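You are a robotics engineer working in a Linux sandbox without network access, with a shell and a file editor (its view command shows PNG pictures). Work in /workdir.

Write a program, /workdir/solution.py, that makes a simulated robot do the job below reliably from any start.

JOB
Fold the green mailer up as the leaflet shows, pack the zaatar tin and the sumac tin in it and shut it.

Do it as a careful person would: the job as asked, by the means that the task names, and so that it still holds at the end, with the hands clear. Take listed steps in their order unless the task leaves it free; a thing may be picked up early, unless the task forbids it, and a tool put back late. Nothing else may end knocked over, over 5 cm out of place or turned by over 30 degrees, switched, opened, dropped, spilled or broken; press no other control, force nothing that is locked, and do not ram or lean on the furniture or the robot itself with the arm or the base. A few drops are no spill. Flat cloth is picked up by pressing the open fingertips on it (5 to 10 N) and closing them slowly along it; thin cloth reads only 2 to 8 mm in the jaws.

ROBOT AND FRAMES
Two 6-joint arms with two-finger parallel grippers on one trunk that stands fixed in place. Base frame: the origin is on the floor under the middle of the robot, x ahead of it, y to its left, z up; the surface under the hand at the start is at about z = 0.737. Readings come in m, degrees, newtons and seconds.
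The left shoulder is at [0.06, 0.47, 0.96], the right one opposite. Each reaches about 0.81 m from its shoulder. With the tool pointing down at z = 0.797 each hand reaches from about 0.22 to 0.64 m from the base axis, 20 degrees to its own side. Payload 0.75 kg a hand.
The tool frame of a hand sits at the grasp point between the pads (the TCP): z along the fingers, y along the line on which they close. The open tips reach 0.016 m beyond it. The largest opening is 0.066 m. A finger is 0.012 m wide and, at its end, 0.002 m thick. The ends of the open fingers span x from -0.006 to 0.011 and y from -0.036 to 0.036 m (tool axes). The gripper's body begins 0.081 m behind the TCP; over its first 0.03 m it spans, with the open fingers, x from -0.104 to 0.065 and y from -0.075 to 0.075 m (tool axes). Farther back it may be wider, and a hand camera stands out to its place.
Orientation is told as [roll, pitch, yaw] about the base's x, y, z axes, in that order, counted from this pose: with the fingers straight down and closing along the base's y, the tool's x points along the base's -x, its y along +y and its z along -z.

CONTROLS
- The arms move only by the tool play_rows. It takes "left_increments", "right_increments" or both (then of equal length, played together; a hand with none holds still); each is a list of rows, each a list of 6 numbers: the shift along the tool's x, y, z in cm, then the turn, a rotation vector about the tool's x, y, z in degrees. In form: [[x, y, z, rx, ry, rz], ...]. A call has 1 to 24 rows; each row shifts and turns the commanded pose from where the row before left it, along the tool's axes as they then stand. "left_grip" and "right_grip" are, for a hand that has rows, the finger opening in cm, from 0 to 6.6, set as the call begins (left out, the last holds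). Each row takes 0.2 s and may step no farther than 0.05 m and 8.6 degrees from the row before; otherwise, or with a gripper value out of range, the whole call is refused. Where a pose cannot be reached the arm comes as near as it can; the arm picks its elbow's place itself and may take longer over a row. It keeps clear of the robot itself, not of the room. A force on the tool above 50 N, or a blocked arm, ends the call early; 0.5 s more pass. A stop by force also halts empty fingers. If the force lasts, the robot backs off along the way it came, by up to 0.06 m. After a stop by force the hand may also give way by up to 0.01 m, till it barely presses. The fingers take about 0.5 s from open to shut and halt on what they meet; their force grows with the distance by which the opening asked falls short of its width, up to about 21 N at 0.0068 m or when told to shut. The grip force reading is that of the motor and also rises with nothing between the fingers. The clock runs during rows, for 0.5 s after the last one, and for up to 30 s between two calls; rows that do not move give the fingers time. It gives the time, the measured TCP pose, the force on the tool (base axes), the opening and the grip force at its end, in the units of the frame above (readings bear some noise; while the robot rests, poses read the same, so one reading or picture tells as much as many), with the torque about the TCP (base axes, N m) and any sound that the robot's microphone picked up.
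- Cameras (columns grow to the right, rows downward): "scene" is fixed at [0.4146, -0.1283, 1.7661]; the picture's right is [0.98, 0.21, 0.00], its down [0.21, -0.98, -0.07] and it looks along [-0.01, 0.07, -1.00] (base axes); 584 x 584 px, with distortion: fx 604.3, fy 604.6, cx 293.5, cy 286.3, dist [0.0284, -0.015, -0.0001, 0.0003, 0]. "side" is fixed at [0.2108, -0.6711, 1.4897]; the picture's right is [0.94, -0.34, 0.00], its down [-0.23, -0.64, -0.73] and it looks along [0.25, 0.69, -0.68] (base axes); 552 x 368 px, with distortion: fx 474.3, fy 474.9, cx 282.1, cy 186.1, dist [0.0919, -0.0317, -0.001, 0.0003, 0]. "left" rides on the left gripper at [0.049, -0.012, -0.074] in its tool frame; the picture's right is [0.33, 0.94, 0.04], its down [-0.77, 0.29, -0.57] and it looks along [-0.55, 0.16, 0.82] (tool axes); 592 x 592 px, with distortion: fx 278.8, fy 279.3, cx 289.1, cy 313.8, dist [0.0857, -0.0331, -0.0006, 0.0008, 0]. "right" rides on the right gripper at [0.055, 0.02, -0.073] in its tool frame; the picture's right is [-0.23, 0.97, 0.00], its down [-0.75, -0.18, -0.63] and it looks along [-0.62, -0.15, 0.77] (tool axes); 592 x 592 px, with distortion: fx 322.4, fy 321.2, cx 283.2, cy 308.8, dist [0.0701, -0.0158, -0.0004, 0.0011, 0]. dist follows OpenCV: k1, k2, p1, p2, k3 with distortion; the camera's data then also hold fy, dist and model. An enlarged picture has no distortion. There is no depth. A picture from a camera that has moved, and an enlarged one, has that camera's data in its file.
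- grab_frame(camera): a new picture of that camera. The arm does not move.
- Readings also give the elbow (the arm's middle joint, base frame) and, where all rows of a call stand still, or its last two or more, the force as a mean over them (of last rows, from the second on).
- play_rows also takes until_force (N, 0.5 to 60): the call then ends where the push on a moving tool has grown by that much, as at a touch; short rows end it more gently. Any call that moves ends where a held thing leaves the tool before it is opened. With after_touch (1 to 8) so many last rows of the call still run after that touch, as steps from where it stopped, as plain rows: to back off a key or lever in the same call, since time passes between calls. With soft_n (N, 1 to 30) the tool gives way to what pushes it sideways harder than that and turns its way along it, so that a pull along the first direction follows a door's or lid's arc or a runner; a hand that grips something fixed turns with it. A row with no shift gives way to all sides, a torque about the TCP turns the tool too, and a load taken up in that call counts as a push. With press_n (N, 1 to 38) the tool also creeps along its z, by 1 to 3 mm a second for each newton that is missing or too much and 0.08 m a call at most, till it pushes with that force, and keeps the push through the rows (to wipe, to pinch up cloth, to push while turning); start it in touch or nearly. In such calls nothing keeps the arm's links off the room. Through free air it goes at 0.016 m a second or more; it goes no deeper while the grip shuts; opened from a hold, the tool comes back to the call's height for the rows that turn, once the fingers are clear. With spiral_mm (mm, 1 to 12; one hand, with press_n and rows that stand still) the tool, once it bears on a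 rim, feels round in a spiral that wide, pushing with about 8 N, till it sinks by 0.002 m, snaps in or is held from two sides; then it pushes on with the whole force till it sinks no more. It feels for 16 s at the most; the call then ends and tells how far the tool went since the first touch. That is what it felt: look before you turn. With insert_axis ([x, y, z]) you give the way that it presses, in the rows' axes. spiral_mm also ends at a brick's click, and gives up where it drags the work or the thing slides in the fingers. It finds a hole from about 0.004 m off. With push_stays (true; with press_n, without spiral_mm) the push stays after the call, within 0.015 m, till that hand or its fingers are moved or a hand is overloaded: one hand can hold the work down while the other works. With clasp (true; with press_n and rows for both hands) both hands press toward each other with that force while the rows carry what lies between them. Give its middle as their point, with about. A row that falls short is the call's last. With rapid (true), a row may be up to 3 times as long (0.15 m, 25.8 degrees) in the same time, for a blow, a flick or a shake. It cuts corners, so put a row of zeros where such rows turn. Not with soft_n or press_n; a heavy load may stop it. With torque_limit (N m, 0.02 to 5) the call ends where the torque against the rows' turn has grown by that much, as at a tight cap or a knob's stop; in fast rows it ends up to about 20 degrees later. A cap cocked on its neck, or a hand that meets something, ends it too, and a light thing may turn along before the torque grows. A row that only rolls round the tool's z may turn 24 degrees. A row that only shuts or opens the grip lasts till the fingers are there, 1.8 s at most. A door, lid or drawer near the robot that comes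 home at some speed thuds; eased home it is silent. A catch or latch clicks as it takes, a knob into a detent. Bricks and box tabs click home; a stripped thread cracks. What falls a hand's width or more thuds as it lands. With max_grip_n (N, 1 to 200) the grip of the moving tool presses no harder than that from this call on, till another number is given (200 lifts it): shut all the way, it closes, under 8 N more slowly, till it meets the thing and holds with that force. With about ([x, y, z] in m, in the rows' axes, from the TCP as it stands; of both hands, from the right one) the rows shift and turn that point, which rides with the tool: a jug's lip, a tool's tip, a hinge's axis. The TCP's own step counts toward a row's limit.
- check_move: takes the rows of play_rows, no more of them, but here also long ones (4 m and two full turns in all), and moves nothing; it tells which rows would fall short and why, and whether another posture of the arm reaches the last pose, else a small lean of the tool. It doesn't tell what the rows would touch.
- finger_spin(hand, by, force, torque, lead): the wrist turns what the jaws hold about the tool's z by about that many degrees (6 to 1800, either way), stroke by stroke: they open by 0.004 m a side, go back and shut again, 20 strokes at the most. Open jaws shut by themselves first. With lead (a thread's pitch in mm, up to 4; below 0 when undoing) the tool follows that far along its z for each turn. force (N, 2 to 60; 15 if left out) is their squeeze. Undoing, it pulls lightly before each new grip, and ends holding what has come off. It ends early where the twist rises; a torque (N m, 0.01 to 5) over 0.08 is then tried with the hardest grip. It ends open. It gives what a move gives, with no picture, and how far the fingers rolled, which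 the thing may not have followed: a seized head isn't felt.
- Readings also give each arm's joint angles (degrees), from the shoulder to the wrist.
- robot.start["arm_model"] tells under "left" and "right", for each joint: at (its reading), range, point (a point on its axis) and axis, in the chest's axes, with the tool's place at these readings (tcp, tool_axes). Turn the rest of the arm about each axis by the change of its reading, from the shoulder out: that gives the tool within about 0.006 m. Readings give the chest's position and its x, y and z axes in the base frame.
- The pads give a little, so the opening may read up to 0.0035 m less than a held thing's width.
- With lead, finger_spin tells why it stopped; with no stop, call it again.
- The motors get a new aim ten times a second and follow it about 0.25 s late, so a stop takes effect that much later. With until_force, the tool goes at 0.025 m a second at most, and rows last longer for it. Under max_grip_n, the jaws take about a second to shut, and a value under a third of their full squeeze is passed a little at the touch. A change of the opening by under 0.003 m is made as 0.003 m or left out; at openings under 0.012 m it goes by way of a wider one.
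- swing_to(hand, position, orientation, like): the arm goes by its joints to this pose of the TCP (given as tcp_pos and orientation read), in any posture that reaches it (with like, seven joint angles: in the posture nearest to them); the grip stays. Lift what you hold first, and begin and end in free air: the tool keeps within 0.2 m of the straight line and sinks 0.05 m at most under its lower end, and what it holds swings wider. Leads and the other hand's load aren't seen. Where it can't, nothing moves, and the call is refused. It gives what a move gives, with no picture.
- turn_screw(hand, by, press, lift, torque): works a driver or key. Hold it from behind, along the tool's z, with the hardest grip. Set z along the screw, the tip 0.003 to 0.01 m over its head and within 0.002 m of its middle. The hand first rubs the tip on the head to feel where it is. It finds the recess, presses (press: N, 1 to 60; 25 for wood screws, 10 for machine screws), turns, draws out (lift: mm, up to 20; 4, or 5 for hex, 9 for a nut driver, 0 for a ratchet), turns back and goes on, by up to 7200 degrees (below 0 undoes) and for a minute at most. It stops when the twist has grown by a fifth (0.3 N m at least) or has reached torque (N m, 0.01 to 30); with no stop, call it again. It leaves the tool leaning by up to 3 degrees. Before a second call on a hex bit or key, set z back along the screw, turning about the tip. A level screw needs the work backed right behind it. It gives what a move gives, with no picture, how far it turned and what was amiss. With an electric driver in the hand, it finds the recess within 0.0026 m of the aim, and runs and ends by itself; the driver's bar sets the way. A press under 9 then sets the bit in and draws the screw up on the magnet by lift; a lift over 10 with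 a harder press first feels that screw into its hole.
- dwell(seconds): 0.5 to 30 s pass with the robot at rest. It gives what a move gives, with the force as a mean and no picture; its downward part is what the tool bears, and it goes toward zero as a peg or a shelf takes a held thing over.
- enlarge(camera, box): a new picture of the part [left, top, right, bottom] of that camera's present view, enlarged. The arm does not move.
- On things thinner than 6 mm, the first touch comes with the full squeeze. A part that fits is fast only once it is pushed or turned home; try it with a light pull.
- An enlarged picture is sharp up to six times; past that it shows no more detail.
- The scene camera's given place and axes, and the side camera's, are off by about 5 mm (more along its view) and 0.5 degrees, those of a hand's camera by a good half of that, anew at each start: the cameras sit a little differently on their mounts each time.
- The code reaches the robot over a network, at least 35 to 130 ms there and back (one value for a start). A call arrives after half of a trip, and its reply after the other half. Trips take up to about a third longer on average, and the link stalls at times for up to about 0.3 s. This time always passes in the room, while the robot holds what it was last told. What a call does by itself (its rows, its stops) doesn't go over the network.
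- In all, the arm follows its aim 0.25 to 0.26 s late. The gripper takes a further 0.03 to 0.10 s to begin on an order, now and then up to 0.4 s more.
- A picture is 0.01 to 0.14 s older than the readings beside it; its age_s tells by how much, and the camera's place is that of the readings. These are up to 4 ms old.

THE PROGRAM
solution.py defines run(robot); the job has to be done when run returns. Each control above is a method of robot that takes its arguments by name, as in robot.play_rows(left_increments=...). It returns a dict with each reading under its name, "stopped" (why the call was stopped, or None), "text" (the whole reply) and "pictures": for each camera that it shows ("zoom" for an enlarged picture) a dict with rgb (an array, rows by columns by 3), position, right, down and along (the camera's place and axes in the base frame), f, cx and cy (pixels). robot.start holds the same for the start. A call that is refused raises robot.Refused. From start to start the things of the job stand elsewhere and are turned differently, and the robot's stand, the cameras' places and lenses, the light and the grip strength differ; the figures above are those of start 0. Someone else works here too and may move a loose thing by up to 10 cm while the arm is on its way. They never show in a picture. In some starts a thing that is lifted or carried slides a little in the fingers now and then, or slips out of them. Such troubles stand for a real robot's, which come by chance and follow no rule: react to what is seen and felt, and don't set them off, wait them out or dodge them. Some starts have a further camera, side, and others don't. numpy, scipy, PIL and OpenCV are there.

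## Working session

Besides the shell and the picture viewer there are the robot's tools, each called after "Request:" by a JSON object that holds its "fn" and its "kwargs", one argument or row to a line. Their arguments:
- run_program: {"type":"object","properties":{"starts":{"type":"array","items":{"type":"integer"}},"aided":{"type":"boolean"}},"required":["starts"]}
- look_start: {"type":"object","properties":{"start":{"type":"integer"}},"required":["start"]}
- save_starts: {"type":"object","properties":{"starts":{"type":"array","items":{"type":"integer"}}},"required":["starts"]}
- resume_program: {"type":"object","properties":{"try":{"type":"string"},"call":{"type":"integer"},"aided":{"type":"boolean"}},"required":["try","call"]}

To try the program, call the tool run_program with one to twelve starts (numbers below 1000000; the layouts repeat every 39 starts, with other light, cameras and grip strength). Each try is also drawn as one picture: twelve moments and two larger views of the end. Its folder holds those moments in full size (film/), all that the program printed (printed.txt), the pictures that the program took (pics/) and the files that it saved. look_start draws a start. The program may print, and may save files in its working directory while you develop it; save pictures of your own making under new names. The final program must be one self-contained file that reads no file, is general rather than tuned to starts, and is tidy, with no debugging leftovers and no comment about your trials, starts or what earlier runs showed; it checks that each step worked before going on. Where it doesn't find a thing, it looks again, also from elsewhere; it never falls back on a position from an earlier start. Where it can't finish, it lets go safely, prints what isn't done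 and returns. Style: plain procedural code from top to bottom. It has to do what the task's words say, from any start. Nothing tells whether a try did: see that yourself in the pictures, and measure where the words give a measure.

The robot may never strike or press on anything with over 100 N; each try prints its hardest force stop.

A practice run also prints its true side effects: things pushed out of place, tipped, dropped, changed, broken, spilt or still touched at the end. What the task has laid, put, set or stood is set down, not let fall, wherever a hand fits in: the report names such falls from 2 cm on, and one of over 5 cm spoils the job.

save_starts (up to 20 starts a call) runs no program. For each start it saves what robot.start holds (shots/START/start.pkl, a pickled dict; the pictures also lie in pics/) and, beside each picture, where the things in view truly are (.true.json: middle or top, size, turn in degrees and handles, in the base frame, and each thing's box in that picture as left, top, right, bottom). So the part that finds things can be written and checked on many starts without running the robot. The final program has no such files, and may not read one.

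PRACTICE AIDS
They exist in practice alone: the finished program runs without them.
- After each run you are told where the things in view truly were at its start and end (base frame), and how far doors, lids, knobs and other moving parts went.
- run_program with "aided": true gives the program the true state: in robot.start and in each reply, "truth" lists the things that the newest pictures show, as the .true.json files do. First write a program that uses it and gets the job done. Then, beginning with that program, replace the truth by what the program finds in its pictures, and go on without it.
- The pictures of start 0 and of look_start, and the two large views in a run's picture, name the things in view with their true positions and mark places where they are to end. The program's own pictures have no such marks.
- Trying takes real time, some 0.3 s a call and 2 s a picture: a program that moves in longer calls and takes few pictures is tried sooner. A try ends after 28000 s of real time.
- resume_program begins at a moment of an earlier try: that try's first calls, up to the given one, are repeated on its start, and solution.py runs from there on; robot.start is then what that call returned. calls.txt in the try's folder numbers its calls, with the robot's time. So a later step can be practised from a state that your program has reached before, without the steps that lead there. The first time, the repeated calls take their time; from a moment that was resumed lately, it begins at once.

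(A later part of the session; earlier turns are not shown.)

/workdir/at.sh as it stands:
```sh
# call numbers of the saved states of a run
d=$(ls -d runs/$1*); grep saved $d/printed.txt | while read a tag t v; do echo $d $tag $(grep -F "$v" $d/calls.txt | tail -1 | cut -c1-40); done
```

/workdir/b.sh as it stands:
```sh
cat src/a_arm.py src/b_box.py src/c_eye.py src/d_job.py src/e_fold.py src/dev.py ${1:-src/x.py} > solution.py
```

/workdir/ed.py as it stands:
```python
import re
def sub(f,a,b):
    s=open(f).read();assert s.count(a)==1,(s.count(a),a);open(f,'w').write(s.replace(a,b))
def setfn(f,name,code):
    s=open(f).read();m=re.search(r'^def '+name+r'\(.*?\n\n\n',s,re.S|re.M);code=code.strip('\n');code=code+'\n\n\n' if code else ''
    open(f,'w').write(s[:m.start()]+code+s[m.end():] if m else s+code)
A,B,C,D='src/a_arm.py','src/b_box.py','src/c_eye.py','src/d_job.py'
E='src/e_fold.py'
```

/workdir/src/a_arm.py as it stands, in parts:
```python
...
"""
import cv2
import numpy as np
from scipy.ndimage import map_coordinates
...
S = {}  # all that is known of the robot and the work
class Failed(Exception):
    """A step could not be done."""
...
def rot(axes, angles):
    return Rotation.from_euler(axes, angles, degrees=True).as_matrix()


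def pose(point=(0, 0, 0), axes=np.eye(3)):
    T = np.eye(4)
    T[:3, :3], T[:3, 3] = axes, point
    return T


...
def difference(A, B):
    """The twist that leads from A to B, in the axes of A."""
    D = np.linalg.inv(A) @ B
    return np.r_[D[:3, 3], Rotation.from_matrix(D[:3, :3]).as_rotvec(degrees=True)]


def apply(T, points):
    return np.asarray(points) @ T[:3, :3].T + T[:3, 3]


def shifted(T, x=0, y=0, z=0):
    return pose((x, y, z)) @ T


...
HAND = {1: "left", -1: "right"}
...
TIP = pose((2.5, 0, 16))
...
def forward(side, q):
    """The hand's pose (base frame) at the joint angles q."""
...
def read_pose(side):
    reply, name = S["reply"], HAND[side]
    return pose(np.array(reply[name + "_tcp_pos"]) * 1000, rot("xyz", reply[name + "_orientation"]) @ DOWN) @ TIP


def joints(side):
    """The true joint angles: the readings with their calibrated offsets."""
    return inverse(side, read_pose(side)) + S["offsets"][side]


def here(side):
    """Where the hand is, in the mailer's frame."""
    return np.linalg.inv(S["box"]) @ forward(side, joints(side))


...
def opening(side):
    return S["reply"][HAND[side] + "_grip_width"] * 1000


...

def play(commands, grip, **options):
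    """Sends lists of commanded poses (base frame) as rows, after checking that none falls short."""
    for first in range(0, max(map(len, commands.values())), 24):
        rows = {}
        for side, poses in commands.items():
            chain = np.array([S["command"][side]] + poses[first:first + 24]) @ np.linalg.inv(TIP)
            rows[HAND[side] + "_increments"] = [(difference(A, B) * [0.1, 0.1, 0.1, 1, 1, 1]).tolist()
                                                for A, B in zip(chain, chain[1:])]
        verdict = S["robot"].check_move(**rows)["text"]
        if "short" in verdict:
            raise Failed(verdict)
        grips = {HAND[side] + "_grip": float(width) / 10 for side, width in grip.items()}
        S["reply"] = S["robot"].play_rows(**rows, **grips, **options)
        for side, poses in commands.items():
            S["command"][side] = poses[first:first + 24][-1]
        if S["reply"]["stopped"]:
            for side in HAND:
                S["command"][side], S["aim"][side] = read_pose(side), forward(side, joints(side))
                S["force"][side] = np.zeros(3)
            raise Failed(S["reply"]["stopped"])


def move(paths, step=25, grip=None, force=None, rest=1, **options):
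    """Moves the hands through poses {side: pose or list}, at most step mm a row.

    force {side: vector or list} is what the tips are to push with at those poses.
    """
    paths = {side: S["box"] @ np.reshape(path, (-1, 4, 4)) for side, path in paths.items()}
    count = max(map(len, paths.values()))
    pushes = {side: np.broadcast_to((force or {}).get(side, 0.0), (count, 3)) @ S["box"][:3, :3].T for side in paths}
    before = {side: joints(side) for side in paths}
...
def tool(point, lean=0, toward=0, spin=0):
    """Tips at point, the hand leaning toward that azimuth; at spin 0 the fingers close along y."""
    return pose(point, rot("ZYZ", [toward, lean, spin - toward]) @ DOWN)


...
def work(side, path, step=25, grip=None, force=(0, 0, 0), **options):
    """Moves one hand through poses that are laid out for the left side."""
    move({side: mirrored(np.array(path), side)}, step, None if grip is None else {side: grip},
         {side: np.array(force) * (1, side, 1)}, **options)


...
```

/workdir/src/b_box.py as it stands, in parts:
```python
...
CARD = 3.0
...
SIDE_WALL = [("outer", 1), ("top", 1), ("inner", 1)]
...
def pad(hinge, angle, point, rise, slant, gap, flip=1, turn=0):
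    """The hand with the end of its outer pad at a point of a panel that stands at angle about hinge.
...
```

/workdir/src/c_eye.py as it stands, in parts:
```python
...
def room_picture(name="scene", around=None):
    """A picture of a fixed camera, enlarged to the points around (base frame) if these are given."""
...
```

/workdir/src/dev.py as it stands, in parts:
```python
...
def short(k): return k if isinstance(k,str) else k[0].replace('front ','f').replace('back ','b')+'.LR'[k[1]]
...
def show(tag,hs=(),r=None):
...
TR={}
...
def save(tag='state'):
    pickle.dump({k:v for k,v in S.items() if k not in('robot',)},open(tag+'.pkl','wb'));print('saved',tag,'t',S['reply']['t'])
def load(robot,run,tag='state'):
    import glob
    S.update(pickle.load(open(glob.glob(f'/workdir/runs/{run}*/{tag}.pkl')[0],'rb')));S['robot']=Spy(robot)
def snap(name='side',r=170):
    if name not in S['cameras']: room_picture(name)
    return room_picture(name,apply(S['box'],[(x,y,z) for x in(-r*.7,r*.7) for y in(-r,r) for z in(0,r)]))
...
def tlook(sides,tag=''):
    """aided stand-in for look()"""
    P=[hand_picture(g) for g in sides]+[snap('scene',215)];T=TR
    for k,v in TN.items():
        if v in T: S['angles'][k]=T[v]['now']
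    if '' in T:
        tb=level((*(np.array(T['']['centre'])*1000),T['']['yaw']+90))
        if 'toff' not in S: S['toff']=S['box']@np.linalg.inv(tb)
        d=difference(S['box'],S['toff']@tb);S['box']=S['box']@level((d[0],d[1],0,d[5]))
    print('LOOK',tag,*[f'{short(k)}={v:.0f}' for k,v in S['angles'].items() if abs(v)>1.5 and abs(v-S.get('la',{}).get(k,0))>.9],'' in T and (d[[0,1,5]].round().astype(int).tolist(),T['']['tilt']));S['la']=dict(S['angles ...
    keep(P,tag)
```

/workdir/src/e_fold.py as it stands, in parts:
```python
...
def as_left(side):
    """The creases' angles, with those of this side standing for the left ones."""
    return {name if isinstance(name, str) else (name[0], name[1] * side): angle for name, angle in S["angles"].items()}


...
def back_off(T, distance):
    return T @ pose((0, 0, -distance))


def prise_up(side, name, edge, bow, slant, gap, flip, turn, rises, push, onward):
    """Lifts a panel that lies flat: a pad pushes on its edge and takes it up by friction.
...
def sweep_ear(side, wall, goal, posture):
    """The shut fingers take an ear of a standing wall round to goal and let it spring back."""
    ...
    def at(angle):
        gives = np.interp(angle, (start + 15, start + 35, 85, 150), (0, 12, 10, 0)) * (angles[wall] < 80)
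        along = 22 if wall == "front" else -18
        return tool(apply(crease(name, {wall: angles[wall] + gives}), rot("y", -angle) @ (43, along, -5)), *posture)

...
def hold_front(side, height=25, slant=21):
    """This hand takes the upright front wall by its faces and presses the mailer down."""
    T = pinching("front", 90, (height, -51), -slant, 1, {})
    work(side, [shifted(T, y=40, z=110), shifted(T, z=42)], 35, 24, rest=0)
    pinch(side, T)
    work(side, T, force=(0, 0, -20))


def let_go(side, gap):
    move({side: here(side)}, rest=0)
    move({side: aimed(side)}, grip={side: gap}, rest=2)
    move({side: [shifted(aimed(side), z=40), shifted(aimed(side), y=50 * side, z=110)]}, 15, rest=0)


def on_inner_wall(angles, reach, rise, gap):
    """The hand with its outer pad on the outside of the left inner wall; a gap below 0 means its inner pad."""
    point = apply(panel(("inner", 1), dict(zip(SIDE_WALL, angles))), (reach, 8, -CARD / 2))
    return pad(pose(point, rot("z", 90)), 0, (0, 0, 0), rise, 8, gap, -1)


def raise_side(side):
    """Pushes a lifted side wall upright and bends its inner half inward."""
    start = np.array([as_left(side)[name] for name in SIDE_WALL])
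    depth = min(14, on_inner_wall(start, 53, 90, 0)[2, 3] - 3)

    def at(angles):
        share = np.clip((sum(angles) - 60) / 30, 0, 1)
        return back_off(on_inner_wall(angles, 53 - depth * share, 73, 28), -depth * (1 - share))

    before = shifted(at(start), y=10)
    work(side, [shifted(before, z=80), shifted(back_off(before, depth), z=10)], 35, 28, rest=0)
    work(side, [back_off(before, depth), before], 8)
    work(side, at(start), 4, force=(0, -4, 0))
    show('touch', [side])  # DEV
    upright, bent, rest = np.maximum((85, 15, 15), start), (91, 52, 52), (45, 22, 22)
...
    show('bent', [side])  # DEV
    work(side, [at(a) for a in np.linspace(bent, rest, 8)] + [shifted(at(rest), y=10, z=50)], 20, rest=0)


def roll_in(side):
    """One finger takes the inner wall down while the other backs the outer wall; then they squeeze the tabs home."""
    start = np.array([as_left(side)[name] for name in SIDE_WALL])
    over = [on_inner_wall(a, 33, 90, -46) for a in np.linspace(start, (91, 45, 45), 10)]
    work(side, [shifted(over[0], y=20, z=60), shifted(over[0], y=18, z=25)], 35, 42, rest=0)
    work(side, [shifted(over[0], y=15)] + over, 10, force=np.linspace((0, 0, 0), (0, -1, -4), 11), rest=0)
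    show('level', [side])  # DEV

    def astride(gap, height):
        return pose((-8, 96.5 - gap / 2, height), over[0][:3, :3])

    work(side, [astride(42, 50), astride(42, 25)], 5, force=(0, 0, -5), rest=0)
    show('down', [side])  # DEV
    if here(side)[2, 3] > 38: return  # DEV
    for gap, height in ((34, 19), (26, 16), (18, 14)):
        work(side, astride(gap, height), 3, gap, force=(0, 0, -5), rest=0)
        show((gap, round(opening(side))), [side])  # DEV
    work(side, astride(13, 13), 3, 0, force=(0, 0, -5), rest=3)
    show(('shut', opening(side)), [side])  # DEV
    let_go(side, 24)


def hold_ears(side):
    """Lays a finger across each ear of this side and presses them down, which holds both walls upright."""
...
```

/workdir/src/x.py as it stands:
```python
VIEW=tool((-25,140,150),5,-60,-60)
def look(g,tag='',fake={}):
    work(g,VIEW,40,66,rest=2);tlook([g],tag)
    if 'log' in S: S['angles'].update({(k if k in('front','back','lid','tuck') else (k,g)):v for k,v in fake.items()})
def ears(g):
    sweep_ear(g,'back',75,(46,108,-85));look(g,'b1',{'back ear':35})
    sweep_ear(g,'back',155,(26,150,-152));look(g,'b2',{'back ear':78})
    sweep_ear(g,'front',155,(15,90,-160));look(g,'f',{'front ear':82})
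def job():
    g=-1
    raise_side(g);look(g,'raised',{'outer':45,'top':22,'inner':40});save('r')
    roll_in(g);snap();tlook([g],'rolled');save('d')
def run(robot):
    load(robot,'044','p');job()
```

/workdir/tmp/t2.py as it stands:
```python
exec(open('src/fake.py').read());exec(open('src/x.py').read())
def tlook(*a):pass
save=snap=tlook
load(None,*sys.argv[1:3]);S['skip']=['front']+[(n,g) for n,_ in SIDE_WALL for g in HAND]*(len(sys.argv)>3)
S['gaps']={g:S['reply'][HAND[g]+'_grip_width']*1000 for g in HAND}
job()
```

Request:
{"fn": "resume_program", "kwargs": {
  "try": "044_start27",
  "call": 397,
  "aided": true
}}

```text
start 27: the program ran to its end; ended at 529 s after 42 calls; force stops 0; side effects: parcel left front ear is still touched; parcel left back ear is still touched; picture: runs/045_start27/film.png
truly, at the start (base frame, m): green mailer middle [0.327, -0.068, 0.741], turned -85.0 degrees; zaatar tin middle [0.282, 0.284, 0.764], turned -113.0 degrees; green mailer inside top [0.331, -0.067, 0.742], turned -85.0 degrees; sumac tin middle [0.355, 0.295, 0.764], turned 153.0 degrees; green mailer front wall middle [0.241, -0.075, 0.741], turned to 0.0 degrees (shut 90.0, open 0.0); narrow beech board middle [0.328, 0.286, 0.744], turned 80.0 degrees; green mailer left outer wall middle [0.317, 0.053, 0.741], turned to -0.0 degrees (shut 90.0, open 0.0); green mailer left front ear middle [0.233, 0.041, 0.741], turned to -0.0 degrees (shut 90.0, open 0.0); green mailer back wall middle [0.414, -0.061, 0.741], turned to -0.0 degrees (shut 90.0, open 0.0); green mailer left wall top middle [0.315, 0.084, 0.741], turned to 0.0 degrees (shut 90.0, open 0.0); green mailer right front ear middle [0.252, -0.19, 0.741], turned to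 -0.0 degrees (shut 90.0, open 0.0); green mailer right outer wall middle [0.337, -0.188, 0.741], turned to -0.0 degrees (shut 90.0, open 0.0); green mailer left back ear middle [0.403, 0.055, 0.741], turned to 0.0 degrees (shut 90.0, open 0.0); green mailer left inner wall middle [0.312, 0.114, 0.741], turned to 0.0 degrees (shut 90.0, open 0.0); green mailer right wall top middle [0.34, -0.219, 0.741], turned to 0.0 degrees (shut 90.0, open 0.0); green mailer right back ear middle [0.422, -0.176, 0.741], turned to 0.0 degrees (shut 90.0, open 0.0)
truly, at the end (base frame, m): green mailer middle [0.382, 0.006, 0.741], turned -90.0 degrees; zaatar tin middle [0.282, 0.286, 0.764], turned -111.0 degrees; green mailer inside top [0.386, 0.006, 0.742], turned -90.0 degrees; sumac tin middle [0.355, 0.299, 0.764], turned 155.0 degrees; green mailer left back ear middle [0.416, 0.09, 0.767], turned to 104.6 degrees (shut 90.0, open 0.0); green mailer left front ear middle [0.35, 0.095, 0.767], turned to 93.5 degrees (shut 90.0, open 0.0); green mailer left outer wall middle [0.383, 0.127, 0.741], turned to 0.9 degrees (shut 90.0, open 0.0); green mailer left lid wing middle [0.438, 0.108, 0.855], turned to 0.2 degrees (shut 90.0, open 0.0); green mailer right lid wing middle [0.437, -0.096, 0.855], turned to 1.3 degrees (shut 90.0, open 0.0); green mailer left wall top middle [0.383, 0.158, 0.742], turned to -0.1 degrees (shut 90.0, open 0.0); green mailer back wall middle [0.441, 0.006, 0.768], turned to 90.4 degrees (shut 90.0, open 0.0); green mailer front wall middle [0.323, 0.007, 0.768], turned to 90.2 degrees (shut 90.0, open 0.0); green mailer lid middle [0.438, 0.006, 0.853], turned to 2.8 degrees (shut 90.0, open 0.0); green mailer right front ear middle [0.349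, -0.087, 0.767], turned to 82.1 degrees (shut 90.0, open 0.0); green mailer right inner wall middle [0.382, -0.17, 0.759], turned to 13.8 degrees (shut 90.0, open 0.0); green mailer left inner wall middle [0.383, 0.189, 0.742], turned to 0.2 degrees (shut 90.0, open 0.0)
truly, parts that move: green mailer front wall turns from 90 (shut) to 0 (open) degrees: 0 at the start, 0 to 90.4 on the way, 90.2 at the end; green mailer left outer wall turns from 90 (shut) to 0 (open) degrees: -0 at the start, -0 to 2.4 on the way, 0.9 at the end; green mailer left front ear turns from 90 (shut) to 0 (open) degrees: -0 at the start, -0 to 93.5 on the way, 93.5 at the end; green mailer back wall turns from 90 (shut) to 0 (open) degrees: -0 at the start, -0 to 90.6 on the way, 90.4 at the end; green mailer left wall top turns from 90 (shut) to 0 (open) degrees: 0 at the start, -0.2 to 0 on the way, -0.1 at the end; green mailer right front ear turns from 90 (shut) to 0 (open) degrees: -0 at the start, -0 to 86.7 on the way, 82.1 at the end; green mailer right outer wall turns from 90 (shut) to 0 (open) degrees: -0 at the start, -0.9 to 0.3 on the way, 0 at the end; green mailer left back ear turns from 90 (shut) to 0 (open) degrees: 0 at the start, 0 to 104.6 on the way, 104.6 at the end
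touch Re[-1,-2,-3]F[-8,-10,4]  topR=3 innerR=11
bent Re[-3,-3,-5]F[1,1,4] box[-2,4,3,1,1] outerL=2 fearL=91 bearL=101
LOOK raised fearL=91 bearL=101 topR=3 innerR=11 ([-1, 0, 0], 0)
saved r t 504.0
level Re[-3,1,-3]F[-4,-7,1] box[0,7,1,2,0] outerL=1 fearL=93 bearL=104 topR=21 innerR=14
down Re[-4,-4,-9]F[-1,-2,4] 
(34, 34) Re[-4,-2,-8]F[1,3,2] 
(26, 26) Re[-3,-2,-6]F[5,8,-4] 
(18, 18) Re[-3,-3,-7]F[6,8,-5] box[-1,7,1,2,0]
('shut', 2.0) Re[-2,0,-5]F[7,12,0]  fearR=86
LOOK rolled fearL=94 bearL=105 topR=21 innerR=14 ([0, 2, 1], 0)
saved d t 528.8
```

```bash
cd /workdir && python - <<'E'
from ed import *
sub(E,"(reach, 8, -CARD / 2))\n    return pad(pose(point, rot(\"z\", 90)), 0, (0, 0, 0), rise, 8, gap, -1)","(reach, 14, -CARD / 2))\n    return pad(pose(point, rot(\"z\", 90)), 0, (0, 0, 0), rise, 13, gap, -1)")
setfn(E,'raise_side','''
def raise_side(side):
    """Pushes a lifted side wall upright and bends its inner half inward."""
    start = np.array([as_left(side)[name] for name in SIDE_WALL])
    depth = min(14, on_inner_wall(start, 53, 90, 0)[2, 3] - 4)

    def at(angles):
        share = np.clip((sum(angles) - 60) / 30, 0, 1)
        return back_off(on_inner_wall(angles, 53 - depth * share, 73, 40), -depth * (1 - share))

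    before = shifted(at(start), y=8)
    work(side, [shifted(before, z=80), shifted(back_off(before, depth), z=10)], 35, 40, rest=0)
    work(side, [back_off(before, depth), before], 8)
    zshow('before',side)  # DEV
    work(side, at(start), 4, force=(0, -4, 0))
    zshow('touch', side)  # DEV
    upright, bent, rest = np.maximum((85, 15, 15), start), (91, 52, 52), (45, 22, 22)
    P=[at(a) for a in np.r_[np.linspace(start, upright, 12), np.linspace(upright, bent, 8)]]
    F=np.r_[np.linspace((0, -4, 2), (0, -2, 0), 12), np.linspace((0, -2, 0), (0, -1, -4), 8)]
    for i,j in ((0,3),(3,5),(5,8),(8,12),(12,16),(16,20)):
        work(side, P[i:j], 8, force=F[i:j])
        zshow(j, side)  # DEV
    work(side, [at(a) for a in np.linspace(bent, rest, 8)] + [shifted(at(rest), y=10, z=50)], 20, rest=0)
''')
sub(E,"pose((-8, 96.5","pose((-14, 96.5")
open('src/dev.py','a').write('''def zshow(tag,g,cam='side'):
    if cam not in S['cameras']: room_picture(cam)
    room_picture(cam,apply(S['box'],[(x,y*g,z) for x in(-70,70) for y in(70,210) for z in(0,130)]));show(tag,[g])
''')
E
python tmp/t2.py 044 p 1 | sed 's/L:[^ ]*//g' | awk 'NF>2'; sh b.sh
```

```text
1 raise_side Rnear=(0,[41,25,124,15,11,-149],1)   Traceback (most recent call last):
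  File "/workdir/tmp/t2.py", line 6, in <module>
    job()
    ~~~^^
  File "<string>", line 11, in job
  File "<string>", line 152, in raise_side
  File "<string>", line 56, in zshow
  File "<string>", line 33, in room_picture
  File "<string>", line 26, in f
AttributeError: 'NoneType' object has no attribute 'grab_frame'
```

Request:
{"fn": "resume_program", "kwargs": {
  "try": "044_start27",
  "call": 397,
  "aided": true
}}

```text
start 27: the program ran to its end; ended at 532 s after 56 calls; force stops 0; side effects: parcel left front ear is still touched; parcel left back ear is still touched; picture: runs/046_start27/film.png
truly, at the start (base frame, m): green mailer middle [0.327, -0.068, 0.741], turned -85.0 degrees; zaatar tin middle [0.282, 0.284, 0.764], turned -113.0 degrees; green mailer inside top [0.331, -0.067, 0.742], turned -85.0 degrees; sumac tin middle [0.355, 0.295, 0.764], turned 153.0 degrees; green mailer front wall middle [0.241, -0.075, 0.741], turned to 0.0 degrees (shut 90.0, open 0.0); narrow beech board middle [0.328, 0.286, 0.744], turned 80.0 degrees; green mailer left outer wall middle [0.317, 0.053, 0.741], turned to -0.0 degrees (shut 90.0, open 0.0); green mailer left front ear middle [0.233, 0.041, 0.741], turned to -0.0 degrees (shut 90.0, open 0.0); green mailer back wall middle [0.414, -0.061, 0.741], turned to -0.0 degrees (shut 90.0, open 0.0); green mailer left wall top middle [0.315, 0.084, 0.741], turned to 0.0 degrees (shut 90.0, open 0.0); green mailer right front ear middle [0.252, -0.19, 0.741], turned to -0.0 degrees (shut 90.0, open 0.0); green mailer right outer wall middle [0.337, -0.188, 0.741], turned to -0.0 degrees (shut 90.0, open 0.0); green mailer left back ear middle [0.403, 0.055, 0.741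], turned to 0.0 degrees (shut 90.0, open 0.0); green mailer left inner wall middle [0.312, 0.114, 0.741], turned to 0.0 degrees (shut 90.0, open 0.0); green mailer right wall top middle [0.34, -0.219, 0.741], turned to 0.0 degrees (shut 90.0, open 0.0); green mailer right back ear middle [0.422, -0.176, 0.741], turned to 0.0 degrees (shut 90.0, open 0.0)
truly, at the end (base frame, m): green mailer middle [0.381, 0.004, 0.741], turned -91.0 degrees; zaatar tin middle [0.282, 0.285, 0.764], turned -112.0 degrees; green mailer inside top [0.385, 0.004, 0.742], turned -91.0 degrees; sumac tin middle [0.355, 0.297, 0.764], turned 154.0 degrees; green mailer left back ear middle [0.416, 0.089, 0.767], turned to 100.8 degrees (shut 90.0, open 0.0); green mailer left front ear middle [0.35, 0.094, 0.767], turned to 91.3 degrees (shut 90.0, open 0.0); green mailer left outer wall middle [0.384, 0.125, 0.741], turned to 1.0 degrees (shut 90.0, open 0.0); green mailer left lid wing middle [0.439, 0.105, 0.855], turned to 0.1 degrees (shut 90.0, open 0.0); green mailer right lid wing middle [0.434, -0.099, 0.855], turned to 1.4 degrees (shut 90.0, open 0.0); green mailer left wall top middle [0.384, 0.156, 0.742], turned to -0.2 degrees (shut 90.0, open 0.0); green mailer back wall middle [0.44, 0.003, 0.768], turned to 90.2 degrees (shut 90.0, open 0.0); green mailer front wall middle [0.322, 0.006, 0.768], turned to 89.9 degrees (shut 90.0, open 0.0); green mailer lid middle [0.436, 0.003, 0.853], turned to 2.9 degrees (shut 90.0, open 0.0); green mailer right front ear middle [0.345, -0.088, 0.767], turned to 82.1 degrees (shut 90.0, open 0.0); green mailer left inner wall middle [0.385, 0.187, 0.742], turned to 0.1 degrees (shut 90.0, open 0.0); green mailer right inner wall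 middle [0.377, -0.174, 0.756], turned to 13.4 degrees (shut 90.0, open 0.0)
truly, parts that move: green mailer front wall turns from 90 (shut) to 0 (open) degrees: 0 at the start, 0 to 90.3 on the way, 89.9 at the end; green mailer left outer wall turns from 90 (shut) to 0 (open) degrees: -0 at the start, -0 to 2.6 on the way, 1 at the end; green mailer left front ear turns from 90 (shut) to 0 (open) degrees: -0 at the start, -0 to 91.5 on the way, 91.3 at the end; green mailer back wall turns from 90 (shut) to 0 (open) degrees: -0 at the start, -0 to 90.6 on the way, 90.2 at the end; green mailer left wall top turns from 90 (shut) to 0 (open) degrees: 0 at the start, -0.2 to 0 on the way, -0.2 at the end; green mailer right front ear turns from 90 (shut) to 0 (open) degrees: -0 at the start, -0 to 88.4 on the way, 82.1 at the end; green mailer right outer wall turns from 90 (shut) to 0 (open) degrees: -0 at the start, -0 to 13.5 on the way, 0.1 at the end; green mailer left back ear turns from 90 (shut) to 0 (open) degrees: 0 at the start, 0 to 100.8 on the way, 100.8 at the end
before Re[-1,-1,-2]F[-4,-3,3]  topR=6 innerR=15
touch Re[0,0,-1]F[-5,-7,2] 
3 Re[0,4,0]F[0,-1,-7]  outerR=8 topR=13 innerR=25
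5 Re[-1,2,0]F[0,-1,-7] box[-2,4,4,1,2] back=89 outerL=2 fearL=90 bearL=100 outerR=14 topR=19 innerR=32 bearR=75
8 Re[-3,6,3]F[-4,-6,0]  back=90 fearL=92 outerR=0
12 Re[-3,3,1]F[-4,-6,0] 
16 Re[-1,2,-1]F[-4,-6,2] box[-2,4,3,1,1]
20 Re[-4,-1,-5]F[0,1,3] box[-2,4,2,1,1]
LOOK raised fearL=91 bearL=101 topR=19 innerR=32 ([-2, 0, 0], 0)
saved r t 508.2
level Re[-2,-1,-3]F[-4,-7,0] box[-1,3,1,1,0] topR=16 innerR=14
down Re[-3,-3,-5]F[1,1,2] 
(34, 34) Re[-3,-2,-4]F[1,2,4] 
(26, 26) Re[-4,-3,-5]F[5,8,-5] 
(18, 18) Re[-4,-2,-5]F[4,8,-4] 
('shut', 1.6) Re[-4,0,-4]F[6,10,1]  fearR=88
LOOK rolled topR=16 innerR=13 ([0, 0, 0], 0)
saved d t 531.2
```

```bash
cd /workdir && python - <<'E'
from ed import *
setfn(E,'raise_side','''
def raise_side(side):
    """Pushes a lifted side wall upright and bends its inner half inward."""
    start = np.array([as_left(side)[name] for name in SIDE_WALL])
    depth = min(14, on_inner_wall(start, 53, 90, 0)[2, 3] - 4)

    def at(angles):
        share = np.clip((sum(angles) - 60) / 30, 0, 1)
        return back_off(on_inner_wall(angles, 53 - depth * share, 73, 40), -depth * (1 - share))

    before = shifted(at(start), y=8)
    work(side, [shifted(before, z=60), shifted(back_off(before, depth), z=10)], 35, 40, rest=0)
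    work(side, [back_off(before, depth), before], 8)
    work(side, at(start), 4, force=(0, -4, 0))
    upright, bent, rest = np.maximum((85, 15, 20), start), (91, 52, 52), (45, 22, 22)
    work(side, [at(a) for a in np.r_[np.linspace(start, upright, 12), np.linspace(upright, bent, 8)]], 8,
         force=np.r_[np.linspace((0, -4, 2), (0, -2, 0), 12), np.linspace((0, -2, 0), (0, -1, -4), 8)])
    zshow('bent', side)  # DEV
    work(side, [at(a) for a in np.linspace(bent, rest, 8)] + [shifted(at(rest), y=10, z=50)], 20, rest=0)
''')
sub(E,'along = 22 if wall == "front" else -18','along = 22 if wall == "front" else -14')
sub(E,"show('level', [side])","zshow('level', side)")
sub(E,"show('down', [side])","zshow('down', side)")
sub('tmp/t2.py',"save=snap=tlook","save=snap=zshow=tlook")
sub('src/dev.py',"+[snap('scene',215)];T=TR","+[snap('scene',215)];T=TR\n    if S.get('zs'): zshow('',sides[0])")
open('src/x.py','w').write('''VIEW=tool((-25,140,150),5,-60,-60)
def look(g,tag='',fake={}):
    work(g,VIEW,40,66,rest=2);tlook([g],tag)
    if 'log' in S: S['angles'].update({(k if k in('front','back','lid','tuck') else (k,g)):v for k,v in fake.items()})
def ears(g):
    sweep_ear(g,'back',75,(46,108,-85));look(g,'b1',{'back ear':35})
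    sweep_ear(g,'back',172,(26,150,-152));look(g,'b2',{'back ear':88,'back':57})
    sweep_ear(g,'front',168,(21,90,-160));look(g,'f',{'front ear':88})
def job():
    g=-1
    ears(g);save('e');S['zs']=1
    prise_up(g,('inner',1),(53.1,8),{('top',1):24,('inner',1):34},0,40,-1,0,(86,98),6,3);look(g,'prised',{'top':6,'inner':15,'outer':0});save('p')
    raise_side(g);look(g,'raised',{'outer':45,'top':22,'inner':40});save('r')
    hold_front(g,33,12);let_go(-g,24);look(-g,'w');hold_ears(-g);let_go(g,24);look(g,'held',{'back':90});save('h')
    roll_in(g);snap();tlook([g],'rolled');save('d')
def run(robot):
    load(robot,'037','s');job()
''')
E
python tmp/t2.py 037 s 1 | sed 's/L:[^ ]*//g' | awk 'NF>2'; sh b.sh
```

```text
0 sweep_ear  R:bearR=(2,tf-,1)
1 sweep_ear  R:bearR=(-1,tf+,0) R:table=(2,cam,0)
2 sweep_ear  R:bearR=(7,tf-,7)
5 sweep_ear  R:bearR=(-1,f-,1) R:hand=(9,d405,16) R:back=(5,tf-,16)
6 sweep_ear  R:back=(5,tf-,0) R:hand=(9,d405,0) R:bearR=(5,tf+,8)
9 sweep_ear  R:fearR=(-1,tf-,3) R:hand=(13,rail,16)
10 sweep_ear  R:hand=(13,rail,0) R:fearR=(-1,tf+,8)
19 raise_side  Rnear=(0,[41,20,125,13,14,-146],1)
20 raise_side Rnear=(0,[41,25,124,16,11,-150],1) 
21 raise_side Rnear=(0,[42,25,123,14,11,-147],0) 
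22 raise_side Rnear=(0,[42,24,123,12,13,-145],1)  R:hand=(-2,rail,19)
23 raise_side  R:hand=(-2,rail,0)
25 hold_front  R:hand=(23,cam,1)
26 pinch  R:hand=(8,cam,0)
30 let_go R:hand=(8,cam,0)
31 let_go R:hand=(10,cam,0)
43 roll_in    R:fearR=(3,tf+,1)
44 roll_in    R:fearR=(3,tf+,0)
46 roll_in    R:fearR=(3,f+,0)
47 roll_in    R:fearR=(-1,tf+,0)
```

```bash
cd /workdir && python - <<'E'
from ed import *
sub(E,"rise, 13, gap, -1)","rise, np.interp(angles[0], (0, 60), (5, 13)), gap, -1)")
sub(E,"(91, 52, 52)","(91, 44, 44)")
E
python tmp/t2.py 037 s 1 | sed 's/L:[^ ]*//g' | awk 'NF>2' | grep raise; sh b.sh
```

```text
22 raise_side  R:hand=(8,rail,19)
23 raise_side  R:hand=(8,rail,0)
```

Request:
{"fn": "resume_program", "kwargs": {
  "try": "037_start27",
  "call": 307,
  "aided": true
}}

```text
start 27: the program crashed; ended at 519 s after 126 calls; force stops 0; side effects: parcel right inner is still touched; parcel left front ear is still touched; parcel left back ear is still touched; picture: runs/047_start27/film.png
truly, at the start (base frame, m): green mailer middle [0.327, -0.068, 0.741], turned -85.0 degrees; zaatar tin middle [0.282, 0.284, 0.764], turned -113.0 degrees; green mailer inside top [0.331, -0.067, 0.742], turned -85.0 degrees; sumac tin middle [0.355, 0.295, 0.764], turned 153.0 degrees; green mailer front wall middle [0.241, -0.075, 0.741], turned to 0.0 degrees (shut 90.0, open 0.0); narrow beech board middle [0.328, 0.286, 0.744], turned 80.0 degrees; green mailer left outer wall middle [0.317, 0.053, 0.741], turned to -0.0 degrees (shut 90.0, open 0.0); green mailer left front ear middle [0.233, 0.041, 0.741], turned to -0.0 degrees (shut 90.0, open 0.0); green mailer back wall middle [0.414, -0.061, 0.741], turned to -0.0 degrees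 (shut 90.0, open 0.0); green mailer left wall top middle [0.315, 0.084, 0.741], turned to 0.0 degrees (shut 90.0, open 0.0); green mailer right front ear middle [0.252, -0.19, 0.741], turned to -0.0 degrees (shut 90.0, open 0.0); green mailer right outer wall middle [0.337, -0.188, 0.741], turned to -0.0 degrees (shut 90.0, open 0.0); green mailer left back ear middle [0.403, 0.055, 0.741], turned to 0.0 degrees (shut 90.0, open 0.0); green mailer left inner wall middle [0.312, 0.114, 0.741], turned to 0.0 degrees (shut 90.0, open 0.0); green mailer right wall top middle [0.34, -0.219, 0.741], turned to 0.0 degrees (shut 90.0, open 0.0); green mailer right back ear middle [0.422, -0.176, 0.741], turned to 0.0 degrees (shut 90.0, open 0.0)
truly, at the end (base frame, m): green mailer middle [0.383, 0.005, 0.741], turned -92.0 degrees; zaatar tin middle [0.282, 0.286, 0.764], turned -111.0 degrees; green mailer inside top [0.387, 0.005, 0.742], turned -92.0 degrees; sumac tin middle [0.355, 0.298, 0.764], turned 155.0 degrees; green mailer right front ear middle [0.347, -0.084, 0.768], turned to 89.5 degrees (shut 90.0, open 0.0); green mailer right inner wall middle [0.381, -0.072, 0.78], turned to 134.5 degrees (shut 90.0, open 0.0); green mailer right outer wall middle [0.381, -0.088, 0.768], turned to 89.3 degrees (shut 90.0, open 0.0); green mailer right wall top middle [0.381, -0.088, 0.799], turned to 12.3 degrees (shut 90.0, open 0.0); green mailer left back ear middle [0.419, 0.091, 0.767], turned to 97.0 degrees (shut 90.0, open 0.0); green mailer left front ear middle [0.352, 0.097, 0.768], turned to 88.7 degrees (shut 90.0, open 0.0); green mailer right back ear middle [0.414, -0.086, 0.767], turned to 89.5 degrees (shut 90.0, open 0.0); green mailer left outer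 wall middle [0.387, 0.126, 0.741], turned to 0.1 degrees (shut 90.0, open 0.0); green mailer left lid wing middle [0.444, 0.106, 0.855], turned to 0.0 degrees (shut 90.0, open 0.0); green mailer front wall middle [0.324, 0.007, 0.768], turned to 88.5 degrees (shut 90.0, open 0.0); green mailer left wall top middle [0.387, 0.157, 0.741], turned to -0.2 degrees (shut 90.0, open 0.0); green mailer back wall middle [0.443, 0.004, 0.768], turned to 89.1 degrees (shut 90.0, open 0.0)
truly, parts that move: green mailer front wall turns from 90 (shut) to 0 (open) degrees: 0 at the start, 0 to 89.7 on the way, 88.5 at the end; green mailer left outer wall turns from 90 (shut) to 0 (open) degrees: -0 at the start, -0 to 0.1 on the way, 0.1 at the end; green mailer left front ear turns from 90 (shut) to 0 (open) degrees: -0 at the start, -0 to 154.6 on the way, 88.7 at the end; green mailer back wall turns from 90 (shut) to 0 (open) degrees: -0 at the start, -0 to 90.4 on the way, 89.1 at the end; green mailer left wall top turns from 90 (shut) to 0 (open) degrees: 0 at the start, -0.2 to 0 on the way, -0.2 at the end; green mailer right front ear turns from 90 (shut) to 0 (open) degrees: -0 at the start, -0 to 172 on the way, 89.5 at the end; green mailer right outer wall turns from 90 (shut) to 0 (open) degrees: -0 at the start, -0 to 90.6 on the way, 89.3 at the end; green mailer left back ear turns from 90 (shut) to 0 (open) degrees: 0 at the start, -1.1 to 149.1 on the way, 97 at the end
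[-6,-8,1] box[-1,6,1,1,0] back=57 bearR=169
LOOK b2 bearR=88 back=57 ([0, 2, 0], 0)
swept Re[11,-5,0]F[6,2,-4] box[-1,4,1,1,0] fearR=172 bearR=88
LOOK f fearR=91 ([0, 0, 0], 0)
saved e t 406.5
('in', 5, -1, -1)  fearR=91
top Re[0,0,-1]F[-5,-13,8]  topR=18 innerR=40
 Re[0,2,0]F[-6,-6,0]  topR=6 innerR=17
LOOK prised topR=6 innerR=17 ([0, 0, 0], 0)
saved p t 431.0
bent Re[0,-2,2]F[-9,-15,15] box[-1,5,1,1,0] back=58 outerR=91 innerR=83 fearR=94 bearR=91
 Re[1,1,0]F[-5,-6,-2]  outerR=46 innerR=42 fearR=91 bearR=88
LOOK raised outerR=46 innerR=42 back=59 ([0, 1, 0], 0)
saved r t 457.0
('pinch', 2.0) Re[-1,2,0]F[-1,1,0] box[-1,4,1,1,0]
 Le[0,-1,0]F[-5,6,0]  front=89
LOOK w ([0, 0, 0], 0)
on Le[-2,-1,-3]F[-6,2,10] 
drawn Le[-3,1,-1]F[4,2,17]  back=90 fearL=88 bearL=97
pressed Le[-4,1,-2]F[7,-1,25] 
 Re[0,2,0]F[-6,-7,-1]  front=90 back=90
LOOK held fearL=88 bearL=97 front=90 back=90 ([0, 0, 0], 0)
saved h t 504.8
level Re[-1,-3,-3]F[-4,-8,4]  outerR=90 topR=18 innerR=83 bearR=90
down Re[-1,-2,-5]F[-2,-3,4]  outerR=87 topR=16 innerR=124 fearR=89
Traceback (most recent call last):
  File "solution.py", line 851, in run
    load(robot,'037','s');job()
                          ~~~^^
  File "solution.py", line 849, in job
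    roll_in(g);snap();tlook([g],'rolled');save('d')
    ~~~~~~~^^^
  File "solution.py", line 752, in roll_in
    work(side, astride(gap, height), 3, gap, force=(0, 0, -5), rest=0)
    ~~~~^^^^^^^^^^^^^^^^^^^^^^^^^^^^^^^^^^^^^^^^^^^^^^^^^^^^^^^^^^^^^^
  File "solution.py", line 269, in work
    move({side: mirrored(np.array(path), side)}, step, None if grip is None else {side: grip},
    ~~~~^^^^^^^^^^^^^^^^^^^^^^^^^^^^^^^^^^^^^^^^^^^^^^^^^^^^^^^^^^^^^^^^^^^^^^^^^^^^^^^^^^^^^^
  File "solution.py", line 225, in move
    play({side: poses[1:] + poses[-1:] * rest for side, poses in chain.items()}, grip or {}, **options)
    ~~~~^^^^^^^^^^^^^^^^^^^^^^^^^^^^^^^^^^^^^^^^^^^^^^^^^^^^^^^^^^^^^^^^^^^^^^^^^^^^^^^^^^^^^^^^^^^^^^^
  File "solution.py", line 189, in play
    raise Failed(S["reply"]["stopped"])
<run_path>.Failed: stopped in row 3 (right hand): the held thing left the tool; the commanded pose is now the measured one
```

```bash
cd /workdir && sh at.sh 047; tail -4 runs/047_start27/calls.txt | cut -c1-300; python - <<'E'
from ed import *
setfn(A,'play','''
def play(commands, grip, **options):
    """Sends lists of commanded poses (base frame) as rows, after checking that none falls short."""
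    while any(commands.values()):
        rows = {}
        for side, poses in commands.items():
            chain = np.array([S["command"][side]] + poses[:24]) @ np.linalg.inv(TIP)
            rows[HAND[side] + "_increments"] = [(difference(A, B) * [0.1, 0.1, 0.1, 1, 1, 1]).tolist()
                                                for A, B in zip(chain, chain[1:])]
        verdict = S["robot"].check_move(**rows)["text"]
        if "short" in verdict:
            raise Failed(verdict)
        grips = {HAND[side] + "_grip": float(width) / 10 for side, width in grip.items()}
        S["reply"] = S["robot"].play_rows(**rows, **grips, **options)
        stopped = S["reply"]["stopped"]
        if not stopped:
            S["command"].update({side: poses[:24][-1] for side, poses in commands.items()})
            commands = {side: poses[24:] for side, poses in commands.items()}
            continue
        standing, S["command"] = S["command"], {side: read_pose(side) for side in HAND}
        show('STOP', HAND)  # DEV
        if "left the tool" not in stopped:
            for side in HAND:
                S["aim"][side], S["force"][side] = forward(side, joints(side)), np.zeros(3)
            raise Failed(stopped)
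        # Card that springs away from between the fingers also ends a call: take it up where it ended.
        done = int(re.search(r"\\d+", stopped).group()) - 1
        count = max(map(len, commands.values()))
        commands = {side: commands.get(side, [standing[side]] * count)[done:] for side in HAND}
''')
sub(A,"import cv2\n","import re\n\nimport cv2\n")
sub(E,"show((gap, round(opening(side))), [side])","zshow((gap, round(opening(side))), side)")
sub(E,"show(('shut', opening(side)), [side])  # DEV","zshow(('shut', opening(side)), side);show('',[-side]);save('q')  # DEV")
s=open('src/x.py').read();open('tmp/x47.py','w').write(s);i=s.index("    ears(g);save");j=s.index("    roll_in(g)")
open('src/x.py','w').write((s[:i]+s[j:]).replace("'037','s'","'047','h'"))
E
sh b.sh
```

```text
runs/047_start27 e 335 406.5 s play_rows
runs/047_start27 p 357 431.0 s play_rows
runs/047_start27 r 376 457.0 s play_rows
runs/047_start27 h 420 504.8 s play_rows
430 517.2 s play_rows
431 517.2 s enlarge
432 517.4 s check_move
433 519.2 s play_rows
```

Request:
{"fn": "resume_program", "kwargs": {
  "try": "047_start27",
  "call": 420,
  "aided": true
}}

```text
start 27: the program ran to its end; ended at 530 s after 32 calls; force stops 0; side effects: parcel left front ear is still touched; parcel left back ear is still touched; parcel does not stay where it was left; picture: runs/048_start27/film.png
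truly, at the start (base frame, m): green mailer middle [0.327, -0.068, 0.741], turned -85.0 degrees; zaatar tin middle [0.282, 0.284, 0.764], turned -113.0 degrees; green mailer inside top [0.331, -0.067, 0.742], turned -85.0 degrees; sumac tin middle [0.355, 0.295, 0.764], turned 153.0 degrees; green mailer front wall middle [0.241, -0.075, 0.741], turned to 0.0 degrees (shut 90.0, open 0.0); narrow beech board middle [0.328, 0.286, 0.744], turned 80.0 degrees; green mailer left outer wall middle [0.317, 0.053, 0.741], turned to -0.0 degrees (shut 90.0, open 0.0); green mailer left front ear middle [0.233, 0.041, 0.741], turned to -0.0 degrees (shut 90.0, open 0.0); green mailer back wall middle [0.414, -0.061, 0.741], turned to -0.0 degrees (shut 90.0, open 0.0); green mailer left wall top middle [0.315, 0.084, 0.741], turned to 0.0 degrees (shut 90.0, open 0.0); green mailer right front ear middle [0.252, -0.19, 0.741], turned to -0.0 degrees (shut 90.0, open 0.0); green mailer right outer wall middle [0.337, -0.188, 0.741], turned to -0.0 degrees (shut 90.0, open 0.0); green mailer left back ear middle [0.403, 0.055, 0.741], turned to 0.0 degrees (shut 90.0, open 0.0); green mailer left inner wall middle [0.312, 0.114, 0.741], turned to 0.0 degrees (shut 90.0, open 0.0); green mailer right wall top middle [0.34, -0.219, 0.741], turned to 0.0 degrees (shut 90.0, open 0.0); green mailer right back ear middle [0.422, -0.176, 0.741], turned to 0.0 degrees (shut 90.0, open 0.0)
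truly, at the end (base frame, m): green mailer middle [0.382, 0.006, 0.746], turned -91.0 degrees; zaatar tin middle [0.282, 0.286, 0.764], turned -111.0 degrees; green mailer inside top [0.386, 0.006, 0.748], turned -91.0 degrees; sumac tin middle [0.355, 0.298, 0.764], turned 155.0 degrees; green mailer left back ear middle [0.418, 0.092, 0.767], turned to 97.9 degrees (shut 90.0, open 0.0); green mailer left front ear middle [0.351, 0.098, 0.767], turned to 89.0 degrees (shut 90.0, open 0.0); green mailer left outer wall middle [0.385, 0.126, 0.741], turned to 3.5 degrees (shut 90.0, open 0.0); green mailer left lid wing middle [0.442, 0.113, 0.854], turned to -0.0 degrees (shut 90.0, open 0.0); green mailer right inner wall middle [0.38, -0.094, 0.813], turned to 78.9 degrees (shut 90.0, open 0.0); green mailer right lid wing middle [0.436, -0.091, 0.866], turned to 1.3 degrees (shut 90.0, open 0.0); green mailer right wall top middle [0.379, -0.119, 0.801], turned to 25.9 degrees (shut 90.0, open 0.0); green mailer left wall top middle [0.386, 0.157, 0.741], turned to -0.2 degrees (shut 90.0, open 0.0); green mailer back wall middle [0.442, 0.006, 0.774], turned to 89.6 degrees (shut 90.0, open 0.0); green mailer front wall middle [0.323, 0.009, 0.774], turned to 89.5 degrees (shut 90.0, open 0.0); green mailer lid middle [0.439, 0.011, 0.859], turned to 2.8 degrees (shut 90.0, open 0.0); green mailer right outer wall middle [0.38, -0.103, 0.775], turned to 52.0 degrees (shut 90.0, open 0.0)
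truly, parts that move: green mailer front wall turns from 90 (shut) to 0 (open) degrees: 0 at the start, 0 to 89.7 on the way, 89.5 at the end; green mailer left outer wall turns from 90 (shut) to 0 (open) degrees: -0 at the start, -0 to 3.6 on the way, 3.5 at the end; green mailer left front ear turns from 90 (shut) to 0 (open) degrees: -0 at the start, -0 to 89 on the way, 89 at the end; green mailer back wall turns from 90 (shut) to 0 (open) degrees: -0 at the start, -0 to 90.4 on the way, 89.6 at the end; green mailer left wall top turns from 90 (shut) to 0 (open) degrees: 0 at the start, -0.2 to 0 on the way, -0.2 at the end; green mailer right front ear turns from 90 (shut) to 0 (open) degrees: -0 at the start, -0 to 172 on the way, 89.5 at the end; green mailer right outer wall turns from 90 (shut) to 0 (open) degrees: -0 at the start, -0 to 90.6 on the way, 52 at the end; green mailer left back ear turns from 90 (shut) to 0 (open) degrees: 0 at the start, 0 to 97.9 on the way, 97.9 at the end
level Re[-1,-2,-3]F[-4,-8,3]  outerR=90 topR=18 innerR=82 bearR=90
down Re[-1,-3,-5]F[-2,-4,4]  outerR=87 topR=16 innerR=125 fearR=89
STOP Le[-4,1,-1]F[0,0,3] Re[-2,-5,-11]F[-1,-2,0] box[-2,3,1,0,0] front=89 back=89 outerR=90 topR=14 innerR=135 stopped in row 3 (right hand): the held thing left the tool; the commanded pose is now the measured one
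(34, 34) Re[-2,-1,-4]F[2,5,-2]  bearL=96
(26, 27) Re[-2,3,1]F[6,11,-6] box[-3,2,3,0,1] outerL=1 fearL=86 bearL=94 outerR=90 topR=15 innerR=139
(18, 21) Re[-3,3,3]F[5,9,-6]  topR=28 innerR=135
('shut', 9.6) Re[-3,0,1]F[-4,-5,1] box[-3,2,1,0,0] fearL=86 topR=51 innerR=126
 Le[-5,3,-2]F[6,-1,16] 
saved q t 524.9
 Re[2,2,8]F[5,7,-2] box[-3,3,6,1,4] front=90 outerL=4 fearL=89 bearL=98 outerR=52 topR=26 innerR=79
LOOK rolled outerL=4 bearL=98 outerR=52 topR=26 innerR=79 fearR=90 bearR=90 ([-2, 0, 0], 3)
saved d t 529.7
```

```bash
cd /workdir && python - <<'E'
from ed import *
setfn(E,'roll_in','''
def roll_in(side):
    """One finger takes the inner wall down while the other backs the outer wall; then they squeeze the tabs home.

    The finger bears close to the wall's top, so that both creases there bend.
    """
    start = np.array([as_left(side)[name] for name in SIDE_WALL])
    upright = (90, *start[1:])
    over = [on_inner_wall(a, 15, 90, -28) for a in np.r_[np.linspace(start, upright, 6), np.linspace(upright, (90, 22, 68), 4)]]
    work(side, [shifted(over[0], y=25, z=70), shifted(over[0], y=22, z=35)], 35, 24, rest=0)
    work(side, [shifted(over[0], y=20)] + over, 10, force=np.linspace((0, 0, 0), (0, -3, -6), 11), rest=0)
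    zshow('level', side)  # DEV

    def astride(gap, height):
        return pose((-14, 97.5 - gap / 2, height), over[-1][:3, :3])

    for z in (54,46,38,28):
        work(side, astride(24, z), 4, force=(0, -1, -10), rest=0)
        zshow(z, side)  # DEV
    if here(side)[2, 3] > 38: return  # DEV
    work(side, astride(18, 22), 3, 16, force=(0, 0, -8), rest=0)
    zshow(opening(side), side)  # DEV
    work(side, astride(15, 18), 3, 0, force=(0, 0, -8), rest=3)
    zshow(('shut', opening(side)), side);save('q')  # DEV
    for f in (20,30,38):
        work(side, astride(15, 18), 3, 0, force=(0, 0, -f), rest=3)
        zshow((f, opening(side)), side)  # DEV
    let_go(side, 24)
''')
E
sh b.sh
```

```text
(no output)
```

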